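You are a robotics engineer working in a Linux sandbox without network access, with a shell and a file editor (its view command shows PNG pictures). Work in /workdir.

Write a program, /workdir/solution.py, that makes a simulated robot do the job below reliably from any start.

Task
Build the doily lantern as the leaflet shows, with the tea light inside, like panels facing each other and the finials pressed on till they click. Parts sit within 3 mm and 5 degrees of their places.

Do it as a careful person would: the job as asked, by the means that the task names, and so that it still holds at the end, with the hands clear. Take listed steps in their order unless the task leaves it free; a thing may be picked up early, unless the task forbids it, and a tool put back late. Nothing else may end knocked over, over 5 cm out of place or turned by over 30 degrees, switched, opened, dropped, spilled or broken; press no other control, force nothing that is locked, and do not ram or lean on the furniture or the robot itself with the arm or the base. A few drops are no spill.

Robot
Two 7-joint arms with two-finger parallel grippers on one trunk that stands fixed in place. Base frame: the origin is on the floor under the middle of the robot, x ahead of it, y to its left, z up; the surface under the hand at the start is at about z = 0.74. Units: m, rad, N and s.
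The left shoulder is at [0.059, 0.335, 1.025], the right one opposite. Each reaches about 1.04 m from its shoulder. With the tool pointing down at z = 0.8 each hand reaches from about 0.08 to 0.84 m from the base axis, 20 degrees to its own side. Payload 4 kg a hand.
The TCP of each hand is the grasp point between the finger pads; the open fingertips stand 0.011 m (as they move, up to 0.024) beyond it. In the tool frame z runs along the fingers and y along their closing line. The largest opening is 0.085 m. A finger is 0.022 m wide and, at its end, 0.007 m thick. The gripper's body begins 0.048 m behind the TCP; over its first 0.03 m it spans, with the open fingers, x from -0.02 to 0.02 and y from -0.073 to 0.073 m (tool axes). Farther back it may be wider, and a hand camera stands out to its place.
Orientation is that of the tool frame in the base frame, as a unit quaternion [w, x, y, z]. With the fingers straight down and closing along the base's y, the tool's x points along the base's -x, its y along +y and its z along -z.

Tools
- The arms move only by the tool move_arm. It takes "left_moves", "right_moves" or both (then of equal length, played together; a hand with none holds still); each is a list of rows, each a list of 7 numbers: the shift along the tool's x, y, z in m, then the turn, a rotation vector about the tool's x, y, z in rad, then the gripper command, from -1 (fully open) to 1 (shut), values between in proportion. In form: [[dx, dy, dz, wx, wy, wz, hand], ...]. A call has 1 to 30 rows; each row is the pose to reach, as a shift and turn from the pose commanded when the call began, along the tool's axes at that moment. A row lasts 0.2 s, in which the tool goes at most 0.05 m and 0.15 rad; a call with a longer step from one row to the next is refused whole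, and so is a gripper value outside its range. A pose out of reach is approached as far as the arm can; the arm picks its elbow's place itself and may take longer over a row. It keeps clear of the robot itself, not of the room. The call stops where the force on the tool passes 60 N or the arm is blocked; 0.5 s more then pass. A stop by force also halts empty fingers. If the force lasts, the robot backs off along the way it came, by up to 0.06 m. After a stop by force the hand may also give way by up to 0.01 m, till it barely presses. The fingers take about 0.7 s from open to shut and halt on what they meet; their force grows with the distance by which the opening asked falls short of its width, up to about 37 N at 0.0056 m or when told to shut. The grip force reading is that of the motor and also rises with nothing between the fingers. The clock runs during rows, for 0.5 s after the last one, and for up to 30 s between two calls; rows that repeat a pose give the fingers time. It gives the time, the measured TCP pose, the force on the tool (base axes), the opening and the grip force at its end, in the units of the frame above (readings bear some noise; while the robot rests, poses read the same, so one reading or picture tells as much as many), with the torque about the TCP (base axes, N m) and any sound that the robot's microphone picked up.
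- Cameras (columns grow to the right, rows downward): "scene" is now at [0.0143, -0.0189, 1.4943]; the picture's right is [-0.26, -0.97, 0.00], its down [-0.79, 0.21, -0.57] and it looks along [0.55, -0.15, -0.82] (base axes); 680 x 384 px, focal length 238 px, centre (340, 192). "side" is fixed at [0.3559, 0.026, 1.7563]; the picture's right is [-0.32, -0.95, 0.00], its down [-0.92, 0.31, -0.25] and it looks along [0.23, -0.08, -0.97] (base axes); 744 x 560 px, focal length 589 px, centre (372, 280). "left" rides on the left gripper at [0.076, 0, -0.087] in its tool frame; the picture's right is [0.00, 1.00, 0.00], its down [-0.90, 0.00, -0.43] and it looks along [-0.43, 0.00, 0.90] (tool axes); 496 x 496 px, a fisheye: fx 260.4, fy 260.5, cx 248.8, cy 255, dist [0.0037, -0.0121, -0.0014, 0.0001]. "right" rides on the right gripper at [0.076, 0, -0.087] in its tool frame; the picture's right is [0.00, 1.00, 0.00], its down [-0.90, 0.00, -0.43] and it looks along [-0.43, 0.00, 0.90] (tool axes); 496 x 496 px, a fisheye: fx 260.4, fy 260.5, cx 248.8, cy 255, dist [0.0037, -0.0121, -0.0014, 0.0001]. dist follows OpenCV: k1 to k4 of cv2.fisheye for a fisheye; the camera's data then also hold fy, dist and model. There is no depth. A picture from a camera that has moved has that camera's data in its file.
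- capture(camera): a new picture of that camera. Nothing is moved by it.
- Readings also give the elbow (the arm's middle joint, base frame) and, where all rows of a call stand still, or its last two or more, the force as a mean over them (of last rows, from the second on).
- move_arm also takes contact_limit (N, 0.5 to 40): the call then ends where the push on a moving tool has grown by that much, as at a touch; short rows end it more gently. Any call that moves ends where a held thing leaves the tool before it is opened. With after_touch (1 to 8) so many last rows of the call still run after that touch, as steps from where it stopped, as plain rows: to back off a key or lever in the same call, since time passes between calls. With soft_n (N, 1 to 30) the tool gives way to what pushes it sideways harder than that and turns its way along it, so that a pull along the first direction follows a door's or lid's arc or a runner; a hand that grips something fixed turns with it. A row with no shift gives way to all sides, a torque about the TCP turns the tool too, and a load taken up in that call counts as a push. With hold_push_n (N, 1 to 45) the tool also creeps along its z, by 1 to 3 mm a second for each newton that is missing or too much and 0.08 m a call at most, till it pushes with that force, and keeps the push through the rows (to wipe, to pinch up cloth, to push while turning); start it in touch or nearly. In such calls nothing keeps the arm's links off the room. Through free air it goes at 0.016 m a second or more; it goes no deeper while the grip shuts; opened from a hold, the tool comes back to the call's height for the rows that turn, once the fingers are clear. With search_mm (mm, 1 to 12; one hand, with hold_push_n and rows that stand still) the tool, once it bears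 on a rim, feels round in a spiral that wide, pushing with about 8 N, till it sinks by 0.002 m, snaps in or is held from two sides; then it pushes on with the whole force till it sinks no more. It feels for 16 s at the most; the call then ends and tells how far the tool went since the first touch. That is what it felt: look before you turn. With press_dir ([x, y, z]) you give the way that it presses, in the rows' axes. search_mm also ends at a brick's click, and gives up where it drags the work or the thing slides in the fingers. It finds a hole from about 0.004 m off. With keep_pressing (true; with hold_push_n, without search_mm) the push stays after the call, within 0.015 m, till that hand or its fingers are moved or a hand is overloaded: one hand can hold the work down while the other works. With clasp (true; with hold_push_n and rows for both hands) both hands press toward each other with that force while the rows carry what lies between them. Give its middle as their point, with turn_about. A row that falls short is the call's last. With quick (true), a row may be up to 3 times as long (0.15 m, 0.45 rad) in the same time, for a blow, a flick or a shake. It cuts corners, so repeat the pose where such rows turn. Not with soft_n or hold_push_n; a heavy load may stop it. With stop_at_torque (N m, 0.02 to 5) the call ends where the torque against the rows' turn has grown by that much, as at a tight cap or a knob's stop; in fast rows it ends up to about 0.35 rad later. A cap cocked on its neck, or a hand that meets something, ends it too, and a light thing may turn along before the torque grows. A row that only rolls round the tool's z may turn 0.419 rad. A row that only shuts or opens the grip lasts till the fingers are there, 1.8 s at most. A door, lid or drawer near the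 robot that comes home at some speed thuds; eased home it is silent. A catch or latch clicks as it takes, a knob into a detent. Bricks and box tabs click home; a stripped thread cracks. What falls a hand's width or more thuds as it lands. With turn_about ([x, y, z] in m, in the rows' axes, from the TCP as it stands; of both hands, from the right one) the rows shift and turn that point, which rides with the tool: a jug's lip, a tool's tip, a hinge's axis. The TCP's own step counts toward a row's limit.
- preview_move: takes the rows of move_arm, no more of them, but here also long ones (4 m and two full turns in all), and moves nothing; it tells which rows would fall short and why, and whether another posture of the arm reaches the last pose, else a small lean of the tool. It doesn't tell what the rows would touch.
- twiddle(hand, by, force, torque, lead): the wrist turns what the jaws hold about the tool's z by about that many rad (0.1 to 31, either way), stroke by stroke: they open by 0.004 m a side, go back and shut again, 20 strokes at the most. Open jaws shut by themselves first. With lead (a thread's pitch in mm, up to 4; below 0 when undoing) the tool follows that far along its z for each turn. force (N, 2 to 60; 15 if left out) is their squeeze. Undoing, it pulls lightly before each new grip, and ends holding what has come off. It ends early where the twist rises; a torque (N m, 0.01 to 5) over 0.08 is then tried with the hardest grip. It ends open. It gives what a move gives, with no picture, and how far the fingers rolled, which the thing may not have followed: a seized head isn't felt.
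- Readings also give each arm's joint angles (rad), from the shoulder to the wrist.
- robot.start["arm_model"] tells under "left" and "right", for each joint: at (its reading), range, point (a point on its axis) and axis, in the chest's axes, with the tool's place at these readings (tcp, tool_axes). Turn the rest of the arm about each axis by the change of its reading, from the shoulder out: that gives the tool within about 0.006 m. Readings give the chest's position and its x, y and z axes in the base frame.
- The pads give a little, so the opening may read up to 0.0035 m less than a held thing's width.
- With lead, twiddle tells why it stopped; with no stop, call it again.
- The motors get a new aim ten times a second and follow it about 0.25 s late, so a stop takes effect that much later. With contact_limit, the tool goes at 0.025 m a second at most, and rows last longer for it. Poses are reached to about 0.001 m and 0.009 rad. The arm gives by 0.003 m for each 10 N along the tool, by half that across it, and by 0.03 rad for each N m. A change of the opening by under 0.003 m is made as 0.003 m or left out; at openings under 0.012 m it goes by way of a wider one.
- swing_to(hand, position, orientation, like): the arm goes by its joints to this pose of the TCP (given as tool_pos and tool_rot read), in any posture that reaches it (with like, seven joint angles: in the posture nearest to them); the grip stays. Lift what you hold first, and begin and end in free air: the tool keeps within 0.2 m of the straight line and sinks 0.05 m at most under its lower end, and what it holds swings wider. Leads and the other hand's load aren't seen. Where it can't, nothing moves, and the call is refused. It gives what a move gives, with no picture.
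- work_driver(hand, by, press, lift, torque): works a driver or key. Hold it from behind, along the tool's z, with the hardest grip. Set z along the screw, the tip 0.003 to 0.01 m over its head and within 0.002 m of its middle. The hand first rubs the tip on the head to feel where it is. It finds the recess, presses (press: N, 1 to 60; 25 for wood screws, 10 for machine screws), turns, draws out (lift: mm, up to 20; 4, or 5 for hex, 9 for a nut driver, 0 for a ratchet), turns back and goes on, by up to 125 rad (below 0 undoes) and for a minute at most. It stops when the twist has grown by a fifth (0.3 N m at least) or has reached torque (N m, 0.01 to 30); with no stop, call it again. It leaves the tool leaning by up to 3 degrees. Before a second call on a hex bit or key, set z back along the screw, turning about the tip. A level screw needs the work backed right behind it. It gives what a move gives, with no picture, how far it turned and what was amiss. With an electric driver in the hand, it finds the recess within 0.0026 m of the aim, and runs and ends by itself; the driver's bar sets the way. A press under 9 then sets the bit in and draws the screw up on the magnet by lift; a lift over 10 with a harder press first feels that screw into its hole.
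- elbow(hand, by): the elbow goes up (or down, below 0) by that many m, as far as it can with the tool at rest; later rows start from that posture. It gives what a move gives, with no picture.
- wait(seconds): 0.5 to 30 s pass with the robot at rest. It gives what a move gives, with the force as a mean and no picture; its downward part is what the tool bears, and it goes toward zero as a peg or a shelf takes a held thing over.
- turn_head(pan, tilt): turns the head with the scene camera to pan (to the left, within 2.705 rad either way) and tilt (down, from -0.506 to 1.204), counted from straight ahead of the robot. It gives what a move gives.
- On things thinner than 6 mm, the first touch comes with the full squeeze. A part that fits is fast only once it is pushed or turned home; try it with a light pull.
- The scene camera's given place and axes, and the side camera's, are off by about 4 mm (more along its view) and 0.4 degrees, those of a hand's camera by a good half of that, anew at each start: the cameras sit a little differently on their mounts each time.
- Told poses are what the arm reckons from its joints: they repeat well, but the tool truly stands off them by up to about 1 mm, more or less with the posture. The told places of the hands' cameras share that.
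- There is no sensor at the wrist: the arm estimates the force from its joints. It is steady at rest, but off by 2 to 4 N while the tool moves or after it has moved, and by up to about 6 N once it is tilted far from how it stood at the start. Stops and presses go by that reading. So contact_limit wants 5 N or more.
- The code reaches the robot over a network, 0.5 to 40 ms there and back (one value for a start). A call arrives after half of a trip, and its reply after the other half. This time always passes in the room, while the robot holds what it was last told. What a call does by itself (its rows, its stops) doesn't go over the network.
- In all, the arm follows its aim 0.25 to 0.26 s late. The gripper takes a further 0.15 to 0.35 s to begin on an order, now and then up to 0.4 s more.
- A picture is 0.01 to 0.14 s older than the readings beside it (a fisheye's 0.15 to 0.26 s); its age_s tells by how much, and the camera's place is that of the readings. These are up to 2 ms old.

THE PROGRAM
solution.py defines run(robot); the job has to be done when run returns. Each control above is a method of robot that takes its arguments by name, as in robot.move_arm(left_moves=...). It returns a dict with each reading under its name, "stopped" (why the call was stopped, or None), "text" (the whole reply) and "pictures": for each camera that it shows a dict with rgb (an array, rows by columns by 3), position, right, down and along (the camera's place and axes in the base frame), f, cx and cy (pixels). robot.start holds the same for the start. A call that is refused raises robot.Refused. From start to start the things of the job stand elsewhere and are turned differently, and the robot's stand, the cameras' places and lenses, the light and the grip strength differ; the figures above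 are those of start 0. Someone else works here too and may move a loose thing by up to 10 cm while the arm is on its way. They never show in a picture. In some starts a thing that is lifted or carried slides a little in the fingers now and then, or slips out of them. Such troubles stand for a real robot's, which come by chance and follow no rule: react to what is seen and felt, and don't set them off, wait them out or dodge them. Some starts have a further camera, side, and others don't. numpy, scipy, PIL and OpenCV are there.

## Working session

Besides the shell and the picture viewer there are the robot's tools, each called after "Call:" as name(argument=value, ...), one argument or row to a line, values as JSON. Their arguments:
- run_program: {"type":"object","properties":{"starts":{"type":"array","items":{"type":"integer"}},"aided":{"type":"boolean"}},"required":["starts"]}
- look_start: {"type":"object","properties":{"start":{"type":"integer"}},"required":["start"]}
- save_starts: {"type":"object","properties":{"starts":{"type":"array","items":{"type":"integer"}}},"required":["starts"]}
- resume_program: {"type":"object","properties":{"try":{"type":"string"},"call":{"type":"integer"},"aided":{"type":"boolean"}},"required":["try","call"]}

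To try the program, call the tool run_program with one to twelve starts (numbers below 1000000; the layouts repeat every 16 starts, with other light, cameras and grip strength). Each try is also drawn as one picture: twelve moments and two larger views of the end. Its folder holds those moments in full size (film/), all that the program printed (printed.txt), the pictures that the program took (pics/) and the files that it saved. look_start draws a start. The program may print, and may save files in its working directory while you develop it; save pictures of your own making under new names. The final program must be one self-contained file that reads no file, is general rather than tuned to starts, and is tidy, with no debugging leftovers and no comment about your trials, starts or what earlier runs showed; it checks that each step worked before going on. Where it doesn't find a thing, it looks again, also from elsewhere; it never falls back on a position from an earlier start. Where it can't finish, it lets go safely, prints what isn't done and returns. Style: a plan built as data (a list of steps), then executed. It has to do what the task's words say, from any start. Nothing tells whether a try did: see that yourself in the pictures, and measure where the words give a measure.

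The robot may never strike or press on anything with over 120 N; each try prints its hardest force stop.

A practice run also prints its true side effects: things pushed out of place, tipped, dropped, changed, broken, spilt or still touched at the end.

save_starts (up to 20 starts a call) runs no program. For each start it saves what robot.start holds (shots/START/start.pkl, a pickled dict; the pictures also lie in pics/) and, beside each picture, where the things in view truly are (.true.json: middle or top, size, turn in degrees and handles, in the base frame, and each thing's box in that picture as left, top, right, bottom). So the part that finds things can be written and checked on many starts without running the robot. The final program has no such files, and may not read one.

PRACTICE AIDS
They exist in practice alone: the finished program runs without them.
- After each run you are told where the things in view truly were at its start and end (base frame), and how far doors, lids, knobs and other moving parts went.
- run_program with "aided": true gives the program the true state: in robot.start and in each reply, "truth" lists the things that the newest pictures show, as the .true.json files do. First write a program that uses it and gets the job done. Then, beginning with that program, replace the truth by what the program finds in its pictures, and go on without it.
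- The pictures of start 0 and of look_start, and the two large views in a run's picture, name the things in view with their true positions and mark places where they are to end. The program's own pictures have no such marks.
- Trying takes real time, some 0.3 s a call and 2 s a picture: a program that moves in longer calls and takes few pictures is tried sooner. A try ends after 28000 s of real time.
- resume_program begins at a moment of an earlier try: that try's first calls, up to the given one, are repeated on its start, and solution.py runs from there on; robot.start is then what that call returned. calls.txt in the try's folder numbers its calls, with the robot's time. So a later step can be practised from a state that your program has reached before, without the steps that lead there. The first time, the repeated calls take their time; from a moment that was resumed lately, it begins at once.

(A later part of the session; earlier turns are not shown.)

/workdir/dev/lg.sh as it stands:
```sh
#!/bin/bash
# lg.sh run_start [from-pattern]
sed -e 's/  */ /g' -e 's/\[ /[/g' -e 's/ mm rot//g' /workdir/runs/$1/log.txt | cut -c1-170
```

Call:
run_program(
  starts=[2,4,5,9,11,12],
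)

```text
start 2: the program ran to its end; ended at 552 s after 180 calls; force stops 0; side effects: none; picture: runs/022_start2/film.png
truly, at the start (base frame, m): lantern base middle [0.452, -0.011, 0.757], turned -66.0 degrees; lantern post middle [0.766, 0.269, 0.819], turned 76.0 degrees; lantern post middle [0.755, 0.222, 0.819], turned 76.0 degrees; lantern post middle [0.744, 0.176, 0.819], turned -14.0 degrees; lantern post middle [0.733, 0.129, 0.819], turned -104.0 degrees; tea light middle [0.635, -0.244, 0.758], turned 26.0 degrees; doily panel middle [0.579, 0.246, 0.799], turned 8.0 degrees; doily panel middle [0.589, 0.17, 0.799], turned 8.0 degrees; doily panel middle [0.584, 0.208, 0.799], turned 8.0 degrees; doily panel middle [0.594, 0.133, 0.799], turned 8.0 degrees; lantern roof middle [0.753, 0.014, 0.764], turned -91.0 degrees; brass finial middle [0.698, -0.147, 0.748], turned -87.0 degrees; brass finial middle [0.677, -0.1, 0.748], turned 43.0 degrees; brass finial middle [0.491, -0.162, 0.748], turned 162.0 degrees; brass finial middle [0.6, -0.135, 0.748], turned 59.0 degrees; panel rack middle [0.586, 0.192, 0.749], turned -82.0 degrees
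truly, at the end (base frame, m): lantern base middle [0.452, -0.011, 0.757], turned -66.0 degrees; lantern post middle [0.766, 0.269, 0.819], turned 76.0 degrees; lantern post middle [0.755, 0.222, 0.819], turned 76.0 degrees; lantern post middle [0.744, 0.176, 0.819], turned -14.0 degrees; lantern post middle [0.733, 0.129, 0.819], turned -104.0 degrees; tea light middle [0.444, -0.046, 0.79], turned -118.0 degrees; doily panel middle [0.579, 0.246, 0.799], turned 8.0 degrees; doily panel middle [0.589, 0.17, 0.799], turned 8.0 degrees; doily panel middle [0.584, 0.208, 0.799], turned 8.0 degrees; doily panel middle [0.594, 0.133, 0.799], turned 8.0 degrees; lantern roof middle [0.753, 0.014, 0.764], turned -91.0 degrees; brass finial middle [0.698, -0.147, 0.748], turned -87.0 degrees; brass finial middle [0.677, -0.1, 0.748], turned 43.0 degrees; brass finial middle [0.485, -0.185, 0.748], turned -110.0 degrees; brass finial middle [0.6, -0.135, 0.748], turned 59.0 degrees; letter l block middle [0.56, 0.405, 0.756], turned -97.0 degrees
FAILED put the tea light in the ring: the tea light cannot be reached

start 4: the program ran to its end; ended at 786 s after 254 calls; force stops 0; side effects: none; picture: runs/022_start4/film.png
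truly, at the start (base frame, m): lantern base middle [0.61, -0.069, 0.757], turned 58.0 degrees; lantern post middle [0.695, 0.273, 0.819], turned 94.0 degrees; lantern post middle [0.698, 0.225, 0.819], turned 94.0 degrees; lantern post middle [0.701, 0.177, 0.819], turned 4.0 degrees; lantern post middle [0.704, 0.129, 0.819], turned -86.0 degrees; tea light middle [0.367, 0.037, 0.758], turned -81.0 degrees; doily panel middle [0.481, 0.237, 0.799], turned 7.0 degrees; doily panel middle [0.49, 0.161, 0.799], turned 7.0 degrees; doily panel middle [0.485, 0.199, 0.799], turned 7.0 degrees; doily panel middle [0.495, 0.124, 0.799], turned 7.0 degrees; lantern roof middle [0.498, -0.325, 0.764], turned -5.0 degrees; brass finial middle [0.656, -0.201, 0.748], turned -171.0 degrees; brass finial middle [0.59, -0.202, 0.748], turned -83.0 degrees; brass finial middle [0.7, -0.232, 0.748], turned 141.0 degrees; brass finial middle [0.398, -0.074, 0.748], turned 127.0 degrees; panel rack middle [0.487, 0.183, 0.749], turned -83.0 degrees
truly, at the end (base frame, m): lantern base middle [0.561, -0.03, 0.757], turned 0.0 degrees; lantern post middle [0.695, 0.273, 0.819], turned 94.0 degrees; lantern post middle [0.698, 0.225, 0.819], turned 94.0 degrees; lantern post middle [0.701, 0.177, 0.819], turned 4.0 degrees; lantern post middle [0.704, 0.129, 0.819], turned -86.0 degrees; tea light middle [0.8, 0.0, 0.758], turned -73.0 degrees; doily panel middle [0.481, 0.237, 0.799], turned 7.0 degrees; doily panel middle [0.49, 0.161, 0.799], turned 7.0 degrees; doily panel middle [0.485, 0.199, 0.799], turned 7.0 degrees; doily panel middle [0.495, 0.124, 0.799], turned 7.0 degrees; lantern roof middle [0.498, -0.325, 0.764], turned -5.0 degrees; brass finial middle [0.656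, -0.201, 0.748], turned -171.0 degrees; brass finial middle [0.59, -0.202, 0.748], turned -83.0 degrees; brass finial middle [0.7, -0.232, 0.748], turned 141.0 degrees; brass finial middle [0.397, -0.076, 0.748], turned -143.0 degrees; letter l block middle [0.51, 0.405, 0.756], turned -97.0 degrees
FAILED put the tea light in the ring: the tea light cannot be reached

start 5: the program ran to its end; ended at 619 s after 202 calls; force stops 0; side effects: none; picture: runs/022_start5/film.png
truly, at the start (base frame, m): lantern base middle [0.385, 0.074, 0.757], turned -91.0 degrees; lantern post middle [0.659, 0.289, 0.819], turned 120.0 degrees; lantern post middle [0.683, 0.247, 0.819], turned 120.0 degrees; lantern post middle [0.707, 0.205, 0.819], turned 30.0 degrees; lantern post middle [0.731, 0.164, 0.819], turned -60.0 degrees; tea light middle [0.621, 0.091, 0.758], turned -5.0 degrees; doily panel middle [0.477, 0.325, 0.799], turned 19.0 degrees; doily panel middle [0.501, 0.253, 0.799], turned 19.0 degrees; doily panel middle [0.489, 0.289, 0.799], turned 19.0 degrees; doily panel middle [0.514, 0.217, 0.799], turned 19.0 degrees; lantern roof middle [0.62, -0.235, 0.764], turned 173.0 degrees; brass finial middle [0.702, -0.082, 0.748], turned 84.0 degrees; brass finial middle [0.629, -0.131, 0.748], turned -140.0 degrees; brass finial middle [0.575, -0.08, 0.748], turned -142.0 degrees; brass finial middle [0.721, 0.0, 0.748], turned 133.0 degrees; letter l block middle [0.51, 0.455, 0.756], turned -97.0 degrees
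truly, at the end (base frame, m): lantern base middle [0.425, -0.059, 0.757], turned -90.0 degrees; lantern post middle [0.659, 0.289, 0.819], turned 120.0 degrees; lantern post middle [0.683, 0.247, 0.819], turned 120.0 degrees; lantern post middle [0.707, 0.205, 0.819], turned 30.0 degrees; lantern post middle [0.731, 0.164, 0.819], turned -60.0 degrees; tea light middle [0.311, -0.567, 0.758], turned 33.0 degrees; doily panel middle [0.477, 0.325, 0.799], turned 19.0 degrees; doily panel middle [0.501, 0.253, 0.799], turned 19.0 degrees; doily panel middle [0.489, 0.289, 0.799], turned 19.0 degrees; doily panel middle [0.514, 0.217, 0.799], turned 19.0 degrees; lantern roof middle [0.62, -0.235, 0.764], turned 173.0 degrees; brass finial middle [0.702, -0.082, 0.748], turned 84.0 degrees; brass finial middle [0.629, -0.131, 0.748], turned -140.0 degrees; brass finial middle [0.575, -0.08, 0.748], turned -142.0 degrees; brass finial middle [0.721, 0.0, 0.748], turned 133.0 degrees; letter l block middle [0.51, 0.455, 0.756], turned -97.0 degrees
FAILED put the tea light in the ring: the tea light cannot be reached

start 9: the program ran to its end; ended at 305 s after 86 calls; force stops 0; side effects: none; picture: runs/022_start9/film.png
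truly, at the start (base frame, m): lantern base middle [0.468, -0.173, 0.757], turned 4.0 degrees; lantern post middle [0.787, 0.211, 0.819], turned 57.0 degrees; lantern post middle [0.76, 0.171, 0.819], turned 57.0 degrees; lantern post middle [0.734, 0.131, 0.819], turned -33.0 degrees; lantern post middle [0.708, 0.09, 0.819], turned -123.0 degrees; tea light middle [0.775, 0.02, 0.758], turned -171.0 degrees; doily panel middle [0.601, 0.1, 0.799], turned -17.0 degrees; doily panel middle [0.58, 0.027, 0.799], turned -17.0 degrees; doily panel middle [0.591, 0.063, 0.799], turned -17.0 degrees; doily panel middle [0.569, -0.009, 0.799], turned -17.0 degrees; lantern roof middle [0.603, -0.416, 0.764], turned 160.0 degrees; brass finial middle [0.67, -0.204, 0.748], turned 16.0 degrees; brass finial middle [0.699, -0.11, 0.748], turned 12.0 degrees; brass finial middle [0.716, -0.209, 0.748], turned 4.0 degrees; brass finial middle [0.684, -0.022, 0.748], turned -47.0 degrees; letter a block middle [0.56, 0.465, 0.756], turned 2.0 degrees
truly, at the end (base frame, m): lantern base middle [0.468, -0.173, 0.757], turned 4.0 degrees; lantern post middle [0.787, 0.211, 0.819], turned 57.0 degrees; lantern post middle [0.76, 0.171, 0.819], turned 57.0 degrees; lantern post middle [0.734, 0.131, 0.819], turned -33.0 degrees; lantern post middle [0.708, 0.09, 0.819], turned -123.0 degrees; tea light middle [0.81, -0.375, 0.758], turned -72.0 degrees; doily panel middle [0.601, 0.1, 0.799], turned -17.0 degrees; doily panel middle [0.58, 0.027, 0.799], turned -17.0 degrees; doily panel middle [0.591, 0.063, 0.799], turned -17.0 degrees; doily panel middle [0.569, -0.009, 0.799], turned -17.0 degrees; lantern roof middle [0.603, -0.416, 0.764], turned 160.0 degrees; brass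 finial middle [0.67, -0.204, 0.748], turned 16.0 degrees; brass finial middle [0.699, -0.11, 0.748], turned 12.0 degrees; brass finial middle [0.716, -0.209, 0.748], turned 4.0 degrees; brass finial middle [0.684, -0.022, 0.748], turned -47.0 degrees; letter l block middle [0.56, 0.355, 0.756], turned -97.0 degrees
FAILED put the tea light in the ring: the tea light cannot be reached

start 11: the program ran to its end; ended at 470 s after 155 calls; force stops 0; side effects: none; picture: runs/022_start11/film.png
truly, at the start (base frame, m): lantern base middle [0.411, -0.054, 0.757], turned 45.0 degrees; lantern post middle [0.728, 0.231, 0.819], turned 70.0 degrees; lantern post middle [0.711, 0.186, 0.819], turned 70.0 degrees; lantern post middle [0.695, 0.141, 0.819], turned -20.0 degrees; lantern post middle [0.678, 0.096, 0.819], turned -110.0 degrees; tea light middle [0.518, -0.328, 0.758], turned 153.0 degrees; doily panel middle [0.574, 0.222, 0.799], turned -15.0 degrees; doily panel middle [0.555, 0.148, 0.799], turned -15.0 degrees; doily panel middle [0.565, 0.185, 0.799], turned -15.0 degrees; doily panel middle [0.545, 0.111, 0.799], turned -15.0 degrees; lantern roof middle [0.729, -0.264, 0.764], turned 63.0 degrees; brass finial middle [0.62, -0.054, 0.748], turned 98.0 degrees; brass finial middle [0.382, -0.258, 0.748], turned 108.0 degrees; brass finial middle [0.633, -0.129, 0.748], turned 104.0 degrees; brass finial middle [0.598, -0.173, 0.748], turned 46.0 degrees; panel rack middle [0.561, 0.169, 0.749], turned -105.0 degrees
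truly, at the end (base frame, m): lantern base middle [0.44, -0.046, 0.757], turned 0.0 degrees; lantern post middle [0.728, 0.231, 0.819], turned 70.0 degrees; lantern post middle [0.711, 0.186, 0.819], turned 70.0 degrees; lantern post middle [0.695, 0.141, 0.819], turned -20.0 degrees; lantern post middle [0.678, 0.096, 0.819], turned -110.0 degrees; tea light middle [0.88, -0.662, 0.759], turned -76.0 degrees; doily panel middle [0.574, 0.222, 0.799], turned -15.0 degrees; doily panel middle [0.555, 0.148, 0.799], turned -15.0 degrees; doily panel middle [0.565, 0.185, 0.799], turned -15.0 degrees; doily panel middle [0.545, 0.111, 0.799], turned -15.0 degrees; lantern roof middle [0.729, -0.264, 0.764], turned 63.0 degrees; brass finial middle [0.62, -0.054, 0.748], turned 98.0 degrees; brass finial middle [0.382, -0.258, 0.748], turned 108.0 degrees; brass finial middle [0.633, -0.129, 0.748], turned 104.0 degrees; brass finial middle [0.598, -0.173, 0.748], turned 46.0 degrees; letter l block middle [0.56, 0.355, 0.756], turned -97.0 degrees
FAILED put the tea light in the ring: the tea light cannot be reached

start 12: the program ran to its end; ended at 436 s after 131 calls; force stops 0; side effects: none; picture: runs/022_start12/film.png
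truly, at the start (base frame, m): lantern base middle [0.567, -0.085, 0.757], turned -61.0 degrees; lantern post middle [0.732, 0.228, 0.819], turned 72.0 degrees; lantern post middle [0.717, 0.182, 0.819], turned 72.0 degrees; lantern post middle [0.702, 0.137, 0.819], turned -18.0 degrees; lantern post middle [0.686, 0.091, 0.819], turned -108.0 degrees; tea light middle [0.723, -0.085, 0.758], turned -123.0 degrees; doily panel middle [0.511, 0.206, 0.799], turned 31.0 degrees; doily panel middle [0.551, 0.141, 0.799], turned 31.0 degrees; doily panel middle [0.531, 0.174, 0.799], turned 31.0 degrees; doily panel middle [0.571, 0.109, 0.799], turned 31.0 degrees; lantern roof middle [0.568, -0.424, 0.764], turned -140.0 degrees; brass finial middle [0.717, -0.217, 0.748], turned -162.0 degrees; brass finial middle [0.692, -0.157, 0.748], turned 147.0 degrees; brass finial middle [0.73, -0.008, 0.748], turned -64.0 degrees; brass finial middle [0.485, -0.255, 0.748], turned -175.0 degrees; panel rack middle [0.539, 0.16, 0.749], turned -59.0 degrees
truly, at the end (base frame, m): lantern base middle [0.485, -0.075, 0.757], turned 0.0 degrees; lantern post middle [0.732, 0.228, 0.819], turned 72.0 degrees; lantern post middle [0.717, 0.182, 0.819], turned 72.0 degrees; lantern post middle [0.702, 0.137, 0.819], turned -18.0 degrees; lantern post middle [0.686, 0.091, 0.819], turned -108.0 degrees; tea light middle [0.795, -0.355, 0.758], turned -10.0 degrees; doily panel middle [0.511, 0.206, 0.799], turned 31.0 degrees; doily panel middle [0.551, 0.141, 0.799], turned 31.0 degrees; doily panel middle [0.531, 0.174, 0.799], turned 31.0 degrees; doily panel middle [0.571, 0.109, 0.799], turned 31.0 degrees; lantern roof middle [0.568, -0.424, 0.764], turned -140.0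 degrees; brass finial middle [0.717, -0.217, 0.748], turned -162.0 degrees; brass finial middle [0.692, -0.157, 0.748], turned 147.0 degrees; brass finial middle [0.73, -0.008, 0.748], turned -64.0 degrees; brass finial middle [0.485, -0.255, 0.748], turned -175.0 degrees; letter l block middle [0.56, 0.355, 0.756], turned -97.0 degrees
FAILED put the tea light in the ring: the tea light cannot be reached
```

```bash
cd /workdir; for s in 2 4 5 9 11 12; do echo "--- $s"; dev/lg.sh 022_start$s | grep -E 'INJECT|TROUBLE|refound|drag|placed|meeting|in hand' | cut -c1-130 | awk '{k=$3 $4 $5 $6; if (k!=p) print; p=k}' | head -16; done
```

```text
--- 2
[38 16s] INJECT drop tea light [0.521 -0.075 0.873]
[41 16s] TROUBLE the tea light slipped out of the fingers
[52 19s] refound tea light [0.465 -0.126 0.759] [446.93 -125.05 759.16] [-2.2 90.04 -6.64] 0.75
[60 23s] refound tea light [0.466 -0.126 0.759] [447.09 -125.05 759.17] [-72.45 68.21 -74.98] 0.75
[60 25s] drag right [0.046 0.019 0. ] [465.53 -126.87 785.26] [166.3 -68.88 0. ] 0.16889339679618715
[66 25s] dragged [18.52 -46.63 -16.24] [-0.26 -0.02 0.18] [-0.6 0.1 -0.7]
[79 29s] refound tea light [0.464 -0.123 0.759] [445.06 -121.96 759.18] [-1.53 90.06 -7.3 ] 0.74
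[86 32s] refound tea light [0.463 -0.123 0.759] [444.95 -121.79 759.31] [-1.46 90.05 -7.38] 0.73
[86 34s] drag left [-0.064 -0.064 0. ] [463.48 -121.89 785.4 ] [166.3 -68.88 0. ] 0.18023043144096718
[92 35s] dragged [0.17 91.07 -15.6 ] [0.11 -0.04 0.18] [2.2 1.9 0.7]
[104 37s] refound tea light [0.421 -0.132 0.759] [421.24 -132.19 740.17] [-0. 0. -114.63] 0.76
[110 40s] refound tea light [0.422 -0.133 0.76 ] [421.87 -133.21 741.91] [-1.08 0.43 -23.87] 0.75
[123 44s] INJECT drop tea light [0.445 -0.047 0.874]
[126 44s] TROUBLE the tea light slipped out of the fingers
[138 49s] refound tea light [0.431 -0.073 0.863] [418.96 -72.8 877.46] [-0.78 140.68 -0.92] 0.34
[158 59s] refound tea light [0.892 0.557 0.8 ] [902.41 557.13 815.3 ] [-85.04 -124.26 25.64] 0.86
--- 4
[53 18s] INJECT drop tea light [0.433 0.017 0.862]
[56 18s] TROUBLE the tea light slipped out of the fingers
[67 23s] refound tea light [0.368 -0.157 0.758] [367.73 -157.13 739.98] [0. 0. -0.5] 0.78
[89 30s] INJECT drop tea light [0.429 -0.122 0.863]
[92 30s] TROUBLE the tea light slipped out of the fingers
[104 33s] refound tea light [0.462 -0.008 0.758] [461.68 -8.2 739.98] [-0. 0. 162.11] 0.77
[112 37s] refound tea light [0.461 -0.008 0.758] [461.35 -8.2 739.86] [-0. 0.01 1.28] 0.77
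[127 41s] INJECT drop tea light [0.552 -0.023 0.891]
[130 41s] TROUBLE the tea light slipped out of the fingers
[141 45s] refound tea light [0.291 -0.134 0.856] [304.22 -133.27 843.44] [-2.14 -45.49 7.04] 0.42
[147 51s] refound tea light [0.198 -0.124 0.765] [215.62 -123.28 758.89] [-53.13 -55.23 77.97] 0.43
[168 63s] refound tea light [0.81 0.524 0.821] [821.85 525.01 835.37] [55.07 -129.76 -18.13] 0.83
[175 74s] refound tea light [0.809 0.525 0.821] [820.81 525.52 835.11] [84.31 -119.04 -29.04] 0.76
[184 74s] TROUBLE the tea light was missed by the grip
[188 75s] refound tea light [0.823 0.471 0.758] [825.98 452.82 756.15] [8.77 -115.59 -126.99] 0.72
[194 81s] refound tea light [0.815 0.535 0.809] [828.95 536.06 821.08] [135.24 -57.38 -61.32] 0.73
--- 5
[55 17s] INJECT drop tea light [0.553 0.033 0.865]
[58 17s] TROUBLE the tea light slipped out of the fingers
[70 21s] refound tea light [0.559 0.045 0.759] [559.25 44.85 740.03] [-0. 0. -0.24] 0.81
[89 28s] INJECT drop tea light [0.475 -0.026 0.877]
[92 28s] TROUBLE the tea light slipped out of the fingers
[106 31s] refound tea light [0.558 0.085 0.759] [575.85 87.36 758.93] [-51.36 -81.77 63.34] 0.70
[121 43s] meeting right 4 1.79 [0.65 -0.078 0.902] 120
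[127 44s] in hand 0.79 [-3.42 0.09 0.97] [-1.37 -4.94 -0.21] 
[137 45s] INJECT drop tea light [0.581 -0.073 0.931]
[140 45s] TROUBLE the tea light slipped out of the fingers
[151 48s] refound tea light [0.394 -0.305 0.882] [393.66 -296.29 865.8 ] [15.96 -27.75 115.88] 0.34
[171 59s] refound tea light [0.798 0.57 0.832] [810.09 570.5 845.72] [168.25 -0.84 -61.7 ] 0.81
[178 69s] refound tea light [0.806 0.583 0.825] [817.69 583.07 839.73] [-169.02 0.64 59.9 ] 0.77
[178 71s] drag left [-0.034 -0.083 0. ] [796.99 583.36 871.04] [175.73 -0. 38.96] 5.748894984297141
[183 71s] dragged [-36.19 83.56 -4.25] [0.19 -0.04 -0.31] [-3.1 0.4 -2.1]
[190 74s] refound tea light [0.811 0.547 0.823] [825.87 546.85 834.58] [63.66 -114.38 -32.56] 0.71
--- 9
[38 15s] INJECT drop tea light [0.525 -0.159 0.87 ]
[41 15s] TROUBLE the tea light slipped out of the fingers
[52 19s] refound tea light [0.313 -0.119 0.908] [329.03 -126.77 903.73] [-100.45 27.14 128.63] 0.35
[60 24s] refound tea light [0.246 -0.023 0.78 ] [264.49 -23.06 779.15] [-119.86 -10.31 124.42] 0.36
[81 37s] refound tea light [0.93 0.495 0.773] [941.03 495.58 787.38] [167.9 0.96 -58.64] 0.72
[81 45s] refound tea light [0.919 0.494 0.781] [929.8 494.23 795.79] [-112.29 -104.06 35.14] 0.75
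[81 48s] TROUBLE the tea light cannot be reached
--- 11
[53 17s] INJECT drop tea light [0.512 -0.235 0.864]
[56 17s] TROUBLE the tea light slipped out of the fingers
[66 21s] refound tea light [0.438 -0.136 0.762] [446.18 -151.96 760.54] [-83.74 56.47 94.6 ] 0.62
[73 25s] refound tea light [0.435 -0.132 0.758] [434.79 -132.25 739.9 ] [-0. 0. -127.54] 0.79
[85 28s] INJECT drop tea light [0.442 -0.091 0.872]
[88 28s] TROUBLE the tea light slipped out of the fingers
[101 32s] refound tea light [0.341 -0.259 0.901] [341.51 -265.96 917.52] [-78.71 146.43 30.73] 0.42
[108 38s] refound tea light [0.244 -0.142 0.776] [262.77 -141.62 773.89] [118.23 0.09 -135.73] 0.37
[129 51s] refound tea light [0.89 0.453 0.799] [900.9 453.05 814.06] [-170.13 -0.55 56.88] 0.75
[136 61s] refound tea light [0.86 0.467 0.82 ] [871.37 467.52 834.26] [-69.65 -126.98 25.2 ] 0.73
[141 62s] TROUBLE the tea light is not where it was
[145 63s] refound tea light [0.897 0.513 0.763] [910.8 512.87 775.39] [-122.23 -75.21 55.73] 0.83
[148 67s] refound tea light [0.98 0.499 0.799] [969.12 503.21 784.26] [-8.44 40.74 -59.83] 0.75
[148 69s] TROUBLE the tea light cannot be reached
--- 12
[29 13s] TROUBLE the base is not where it was
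[39 17s] refound base [0.479 -0.098 0.758] [478.72 -98.04 740.42] [0.03 0.01 117.94] 0.96
[74 26s] INJECT drop tea light [0.574 -0.075 0.872]
[77 26s] TROUBLE the tea light slipped out of the fingers
[90 30s] refound tea light [0.521 0.128 0.924] [529.69 111.02 924.22] [-88.12 53.64 88.42] 0.38
[98 35s] refound tea light [0.555 0.181 0.901] [568.77 172.16 892.44] [-47.58 -39.65 30.94] 0.45
[118 48s] refound tea light [0.897 0.472 0.792] [908.71 469.82 806.29] [-163.49 2.98 61.48] 0.71
[125 59s] refound tea light [0.938 0.446 0.917] [930.36 446.75 899.92] [-3.22 25.55 -30.31] 0.72
[125 60s] TROUBLE the tea light cannot be reached
```

```bash
cd /workdir; ls dev; wc -l dev/p*.py; cat dev/mk.sh
```

```text
b1.py
bak
bak2
bak3
cache.py
dbg.py
drop.py
e1.py
e2.py
e3.py
e4.py
e5.py
e6.py
e7.py
e8.py
e9.py
ed.py
eh.py
fake.py
g1.py
g2.py
lg.sh
lib0.py
mk.sh
mont.py
off.py
old_arm.py
old_parts.py
p0_math.py
p1_shape.py
p1b_parts.py
p2_view.py
p3_arm.py
p4_space.py
p5_find.py
p6_scene.py
p7_grips.py
p8_build.py
p9_plan.py
slides.py
sv.py
t1.py
t10.py
t2.py
t3.py
t4.py
t5.py
t6.py
t7.py
t8.py
t9.py
trace.py
truth.py
   107 dev/p0_math.py
   136 dev/p1_shape.py
   106 dev/p1b_parts.py
   255 dev/p2_view.py
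   214 dev/p3_arm.py
   212 dev/p4_space.py
   193 dev/p5_find.py
   339 dev/p6_scene.py
   112 dev/p7_grips.py
   380 dev/p8_build.py
   211 dev/p9_plan.py
  2265 total
#!/bin/bash
cd /workdir/dev; cat p0_math.py p1_shape.py p1b_parts.py p2_view.py p3_arm.py p4_space.py p5_find.py p6_scene.py p7_grips.py p8_build.py p9_plan.py "$@" trace.py > ../solution.py
```

```bash
cd /workdir/dev; cat p0_math.py p1_shape.py p1b_parts.py
```

```text
import contextlib
import functools
import itertools

import cv2
import numpy as np
from scipy import ndimage
from scipy.linalg import block_diag
from scipy.spatial import ConvexHull
from scipy.spatial.transform import Rotation

MM = 0.001
DEG = np.pi / 180
TABLE = 0.74
EX, EY, EZ = np.eye(3)


# ---------------------------------------------------------------- poses (4 x 4 matrices)

def rotation(vector):
    return Rotation.from_rotvec(vector).as_matrix()


def rotvec(R):
    return Rotation.from_matrix(R[:3, :3]).as_rotvec()


def pose(p=(0, 0, 0), R=None):
    T = np.eye(4)
    T[:3, 3] = p
    if R is not None:
        T[:3, :3] = R[:3, :3]
    return T


def turn(axis, angle):
    return pose(R=rotation(np.asarray(axis, float) * angle))


def spins(count):
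    return [turn(EZ, 2 * np.pi * k / count) for k in range(count)]


def flat_pose(x, y, z, yaw=0.0):
    return pose((x, y, z), rotation(EZ * yaw))


def inv(T):
    return pose(-T[:3, :3].T @ T[:3, 3], T[:3, :3].T)


def apply(T, points):
    return np.asarray(points, float) @ T[:3, :3].T + T[:3, 3]


def shifted(T, d):
    return pose(T[:3, 3] + d, T)


def raised(T, h):
    return shifted(T, EZ * h)


def about(point, R):
    """The motion that turns things round a point."""
    return pose(point, R) @ pose(-point)


def levelled(T):
    return flat_pose(*T[:3, 3], heading(T[:, 0]))


def blend(A, B, s):
    w = rotvec(A[:3, :3].T @ B[:3, :3])
    return pose(A[:3, 3] + s * (B[:3, 3] - A[:3, 3]), A[:3, :3] @ rotation(s * w))


def gap(A, B):
    """Distance and angle between two poses."""
    return norm(A[:3, 3] - B[:3, 3]), norm(rotvec(A[:3, :3].T @ B[:3, :3]))


def norm(v):
    return np.linalg.norm(v, axis=-1)


def unit(v):
    return v / np.maximum(norm(v), 1e-12)[..., None]


def wrap(angle, period=2 * np.pi):
    return (angle + period / 2) % period - period / 2


def heading(v):
    return np.arctan2(v[1], v[0])


def first(option):
    return option[0]


def lean(T):
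    """Angle between a pose's z axis and the vertical."""
    return np.arccos(np.clip(T[2, 2], -1, 1))


# ---------------------------------------------------------------- shapes

WHITE, TAN, BROWN, BRASS, DARK, PINK, BLUE, BLACK, WAX, TEAL = range(10)
COLOURS = np.array([(1, 1, 1), (.92, .78, .56), (.52, .35, .28), (.80, .58, .16), (.14, .10, .08),
                    (.88, .52, .62), (.34, .52, .74), (.2, .2, .2), (1.1, 1.1, 1.08), (.25, .6, .62)])
SKIN = 0.03 * MM


class Solid:
    """A convex piece of one material: its planes, and samples along its edges."""

    def __init__(self, corners, material, edged=True, spacing=3 * MM):
        self.corners, self.material = np.asarray(corners, float), material
        hull = ConvexHull(self.corners)
        planes, self.faces = hull.equations, hull.simplices
        self.planes = planes[np.unique(planes.round(7) + 0.0, axis=0, return_index=True)[1]]
        self.edges = []
        for i, (face, beside) in enumerate(zip(hull.simplices, hull.neighbors)):
            for k, j in enumerate(beside):
                if edged and j > i and planes[i, :3] @ planes[j, :3] < 0.9999:
                    a, b = self.corners[np.delete(face, k)]
                    if norm(b - a) > 0.5 * MM:
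                        n = int(np.ceil(norm(b - a) / spacing))
                        self.edges += [(a + (b - a) * (s + .5) / n, unit(b - a), planes[i, :3], planes[j, :3])
                                       for s in range(n)]

    def skin(self, spacing=5 * MM):
        """Points all over the surface."""
        points = [self.corners]
        for a, b, c in self.corners[self.faces]:
            u, v = np.meshgrid(*[np.linspace(0, 1, int(norm(p - a) / spacing) + 2) for p in (b, c)])
            points.append(a + np.outer(u[u + v <= 1], b - a) + np.outer(v[u + v <= 1], c - a))
        return np.vstack(points)


def thinned(points, cell):
    return points[np.unique(np.floor(points / cell), axis=0, return_index=True)[1]]


def box(x, y, z, material, **kw):
    """Each of x, y and z is a half size or a (low, high) pair."""
    spans = [(-s, s) if np.isscalar(s) else s for s in (x, y, z)]
    return Solid(list(itertools.product(*spans)), material, **kw)


def lathe(profile, material, at=(0, 0), sides=20, **kw):
    """A solid of revolution about z from (radius, height) pairs."""
    angles = np.arange(sides) * 2 * np.pi / sides
    grow = 2 / (1 + np.cos(np.pi / sides))
    return Solid([(at[0] + grow * r * np.cos(a), at[1] + grow * r * np.sin(a), z)
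                  for r, z in profile for a in angles], material, **kw)


def dome(radius, z0, height, steps=4):
    return [(radius * np.cos(a), z0 + height * np.sin(a)) for a in np.linspace(0, 1.4, steps + 1)]


class Shape:
    def __init__(self, *solids):
        self.solids = solids
        self.planes = np.vstack([s.planes for s in solids])
        self.first = np.cumsum([0] + [len(s.planes) for s in solids[:-1]])
        self.materials = np.array([s.material for s in solids])
        self.edges = np.array([e for s in solids for e in s.edges]).reshape(-1, 4, 3)
        self.edge_materials = np.array([s.material for s in solids for _ in s.edges], int)
        self.corners = np.vstack([s.corners for s in solids])
        self.middle = (self.corners.min(0) + self.corners.max(0)) / 2
        self.radius = norm(self.corners - self.middle).max()
        self.boxes = np.array([(s.corners.min(0), s.corners.max(0)) for s in solids])
        self.skin = np.vstack([thinned(self.corners, 3 * MM), thinned(np.vstack([s.skin() for s in solids]), 8 * MM)])

    def cast(self, origin, rays):
        """Depth and material of the first hit of each ray, in the shape's own frame."""
        depth, material = np.full(len(rays), np.inf), np.zeros(len(rays), int)
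        near = norm(np.cross(rays, self.middle - origin)) < self.radius
        if near.any():
            slope = rays[near] @ self.planes[:, :3].T
            slope[np.abs(slope) < 1e-12] = 1e-12
            t = -(self.planes[:, :3] @ origin + self.planes[:, 3]) / slope
            enter = np.maximum.reduceat(np.where(slope < 0, t, -np.inf), self.first, axis=1)
            leave = np.minimum.reduceat(np.where(slope > 0, t, np.inf), self.first, axis=1)
            enter[(enter > leave) | (enter < 0)] = np.inf
            depth[near], material[near] = enter.min(1), self.materials[enter.argmin(1)]
        return depth, material


class Body:
    """A shape whose local pose is counted from its parent: another body, a hand, or None for the room.

    A part remembers its slot in a rack, the place that it was last taken from and the seat that it was brought to.
    """

    def __init__(self, name, shape, local, parent=None):
        self.name, self.shape, self.local, self.parent = name, shape, local, parent
        self.slot = self.origin = self.seat = None

    @property
    def T(self):
        return self.local if self.parent is None else self.parent.T @ self.local

    @property
    def middle(self):
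        return apply(self.T, self.shape.middle)

    @property
    def held(self):
        return self.parent is not None and (not isinstance(self.parent, Body) or self.parent.held)

    def put(self, T, parent=None):
        self.local, self.parent = T if parent is None else inv(parent.T) @ T, parent

    def lineage(self):
        """This body and the bodies that carry it."""
        return [self] + (self.parent.lineage() if isinstance(self.parent, Body) else [])

    def seen_at(self, view):
        return self.local if self.parent is None else self.parent.seen_at(view) @ self.local


def cast(placed, eye, rays):
    """Depth, material and index of the first of the placed shapes (shape, pose) that each ray meets."""
    depth = np.full(len(rays), np.inf)
    material, index = np.full(len(rays), WHITE), np.full(len(rays), -1)
    for i, (shape, T) in enumerate(placed):
        d, m = shape.cast(apply(inv(T), eye), rays @ T[:3, :3])
        hit = d < depth
        depth[hit], material[hit], index[hit] = d[hit], m[hit], i
    return depth, material, index


def in_sight(placed, eye, points):
    """Which of these points, lying on a surface or in free air, can be seen from the eye."""
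    flat = points.reshape(-1, 3)
    return (cast(placed, eye, unit(flat - eye))[0] > norm(flat - eye) - 3 * MM).reshape(points.shape[:-1])


# ---------------------------------------------------------------- the kit

PANELS = ('pink panel', 'blue panel')
CORNERS = [(-1, -1), (1, -1), (1, 1), (-1, 1)]
PITCH = 0.046
DECK = 0.028
POST_LENGTH, PIN_TOP = 0.130, 0.1493
PANEL_HEIGHT = 0.109
RACK_FLOOR = 0.005
LEAFLET_LEAN = 30 * DEG


def mark(x, y, z, half, material):
    """A square patch on a level face."""
    return box((x - half, x + half), (y - half, y + half), (z, z + SKIN), material)


def block(x, y, height):
    """A dark block whose outline counts only round its top, since its foot merges with its shadow."""
    return box(x, y, (0, height - SKIN), BROWN, edged=False), box(x, y, (height - SKIN, height), BROWN)


def panel_shape(paper):
    return Shape(box(.041, .0016, (0, PANEL_HEIGHT), TAN),
                 *[box(.0307, sorted((s * .0016, s * (.0016 + SKIN))), (.0075, .1015), paper) for s in (1, -1)])


SHAPES = {
    'base': Shape(*block(.064, .064, DECK),
                  lathe([(.0218 - SKIN, DECK), (.0218 - SKIN, .0354 - SKIN)], BROWN, sides=28, edged=False),
                  lathe([(.0218, .0354 - SKIN), (.0218, .0354)], BRASS, sides=28),
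                  lathe([(.0195, .0354), (.0195, .0354 + SKIN)], BROWN, edged=False),
                  *[mark(a * PITCH, b * PITCH, DECK, .0094, DARK) for a, b in CORNERS]),
    'tea light': Shape(lathe([(.019, 0), (.019, .017)], WAX, sides=32),
                       lathe([(.002, .017), (.004, .024), (.0005, .037)], BRASS, sides=10)),
    'post': Shape(box(.009, .009, (0, POST_LENGTH), TAN),
                  lathe([(.004, POST_LENGTH)] + dome(.004, PIN_TOP - .004, .004, 3), TAN, sides=12)),
    'pink panel': panel_shape(PINK),
    'blue panel': panel_shape(BLUE),
    'roof': Shape(box(.064, .064, (0, .007), BROWN),
                  Solid([(a * r, b * r, z) for a, b in CORNERS for r, z in ((.030, .007), (.006, .026))], BROWN),
                  lathe([(.0102, .030), (.0102, .043)], BRASS, edged=False),
                  lathe([(.0102 + SKIN, .043)] + dome(.0102 + SKIN, .0433, .0047), BRASS),
                  *[lathe([(.0046, .007), (.0046, .007 + SKIN)], DARK, at=(a * PITCH, b * PITCH), sides=12)
                    for a, b in CORNERS]),
    'finial': Shape(lathe([(.0079, 0)] + dome(.0079, .011, .011), BRASS, spacing=2 * MM),
                    lathe([(.0042, -SKIN), (.0042, 0)], DARK, sides=12)),
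    'post rack': Shape(*block(.028, .093, .0215)),
    'panel rack': Shape(*block(.045, .0775, .018)),
    'leaflet': Shape(box((-.002, .002), .25, (0, .31), WHITE, edged=False)),
}
LYING = turn(EY, np.pi / 2)


# ---------------------------------------------------------------- the gripper's shape

DOWN = pose(R=np.diag([-1., 1., -1.]))
LENS = pose((0.0758, 0, -0.0874), rotation(EY * -25.5 * DEG) @ rotation(EZ * 90 * DEG))
OPEN = 0.085
PAD = 0.011
OPEN_PADS = Shape(*[box(.0106, sorted((s * .0425, s * .0496)), (-.0295, .008), BLACK, spacing=1.5 * MM)
                    for s in (1, -1)])


def tool_axes(azimuth, tilt):
    """The tool pointing down and then tilted toward the azimuth; its camera is on the side behind."""
    return turn(EZ, azimuth) @ turn(EY, -tilt) @ DOWN


def tip_length(width):
    """How far the fingertips stand beyond the TCP at an opening."""
    return 0.0240 - 0.0130 * (max(width - 0.010, 0) / 0.075) ** 2.3


def hand_boxes(width):
    """Boxes that hold the gripper and its camera, as low and high corners in the tool frame."""
    tip, y = tip_length(width), width / 2
    finger = [((-PAD, y, tip - .038), (PAD, y + .0075, tip)),
              ((-.012, y, tip - .045), (.012, y + .013, tip - .007)),
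              ((-.016, y, tip - .045), (.016, y + .022, tip - .028)),
              ((-.020, y, -.060), (.020, y + .033, tip - .038))]
    other = [((lo[0], -hi[1], lo[2]), (hi[0], -lo[1], hi[2])) for lo, hi in finger]
    wide = .064 + .13 * width
    body = [((-.020, -wide, -.095), (.020, wide, -.048)), ((-.030, -.045, -.100), (.030, .045, -.060)),
            ((-.040, -.040, -.135), (.040, .040, -.092)), ((-.058, -.020, -.122), (-.033, .020, -.080)),
            ((.060, -.020, -.120), (.100, .020, -.080)), ((.035, -.020, -.128), (.070, .020, -.104)),
            ((.030, -.048, -.162), (.083, .048, -.133))]
    return np.array(finger + other + body)


@functools.lru_cache(None)
def hand_shape(width):
    """What of the gripper can stand in a camera's way."""
    tip, y = tip_length(width) - 0.001, width / 2
    solids = [box(.02, .0375, (-.08, -.048), BLACK, edged=False), box(.04, .04, (-.30, -.135), BLACK, edged=False)]
    for s in (1, -1):
        solids.append(box(.0105, sorted((s * (y + .0005), s * (y + .006))), (tip - .0375, tip - .004), BLACK,
                          edged=False))
        for link in (((.008, y + .006, tip - .006), (.008, y + .011, tip - .009), (.014, y + .002, tip - .038),
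                      (.014, y + .022, tip - .034)),
                     ((.02, y + .001, tip - .04), (.015, y + .032, tip - .036), (.02, .005, -.08), (.02, .075, -.08),
                      (.02, y + .04, tip - .05))):
            solids.append(Solid([(a * x, s * b, z) for a in (1, -1) for x, b, z in link], BLACK, edged=False))
    return Shape(*solids)
```

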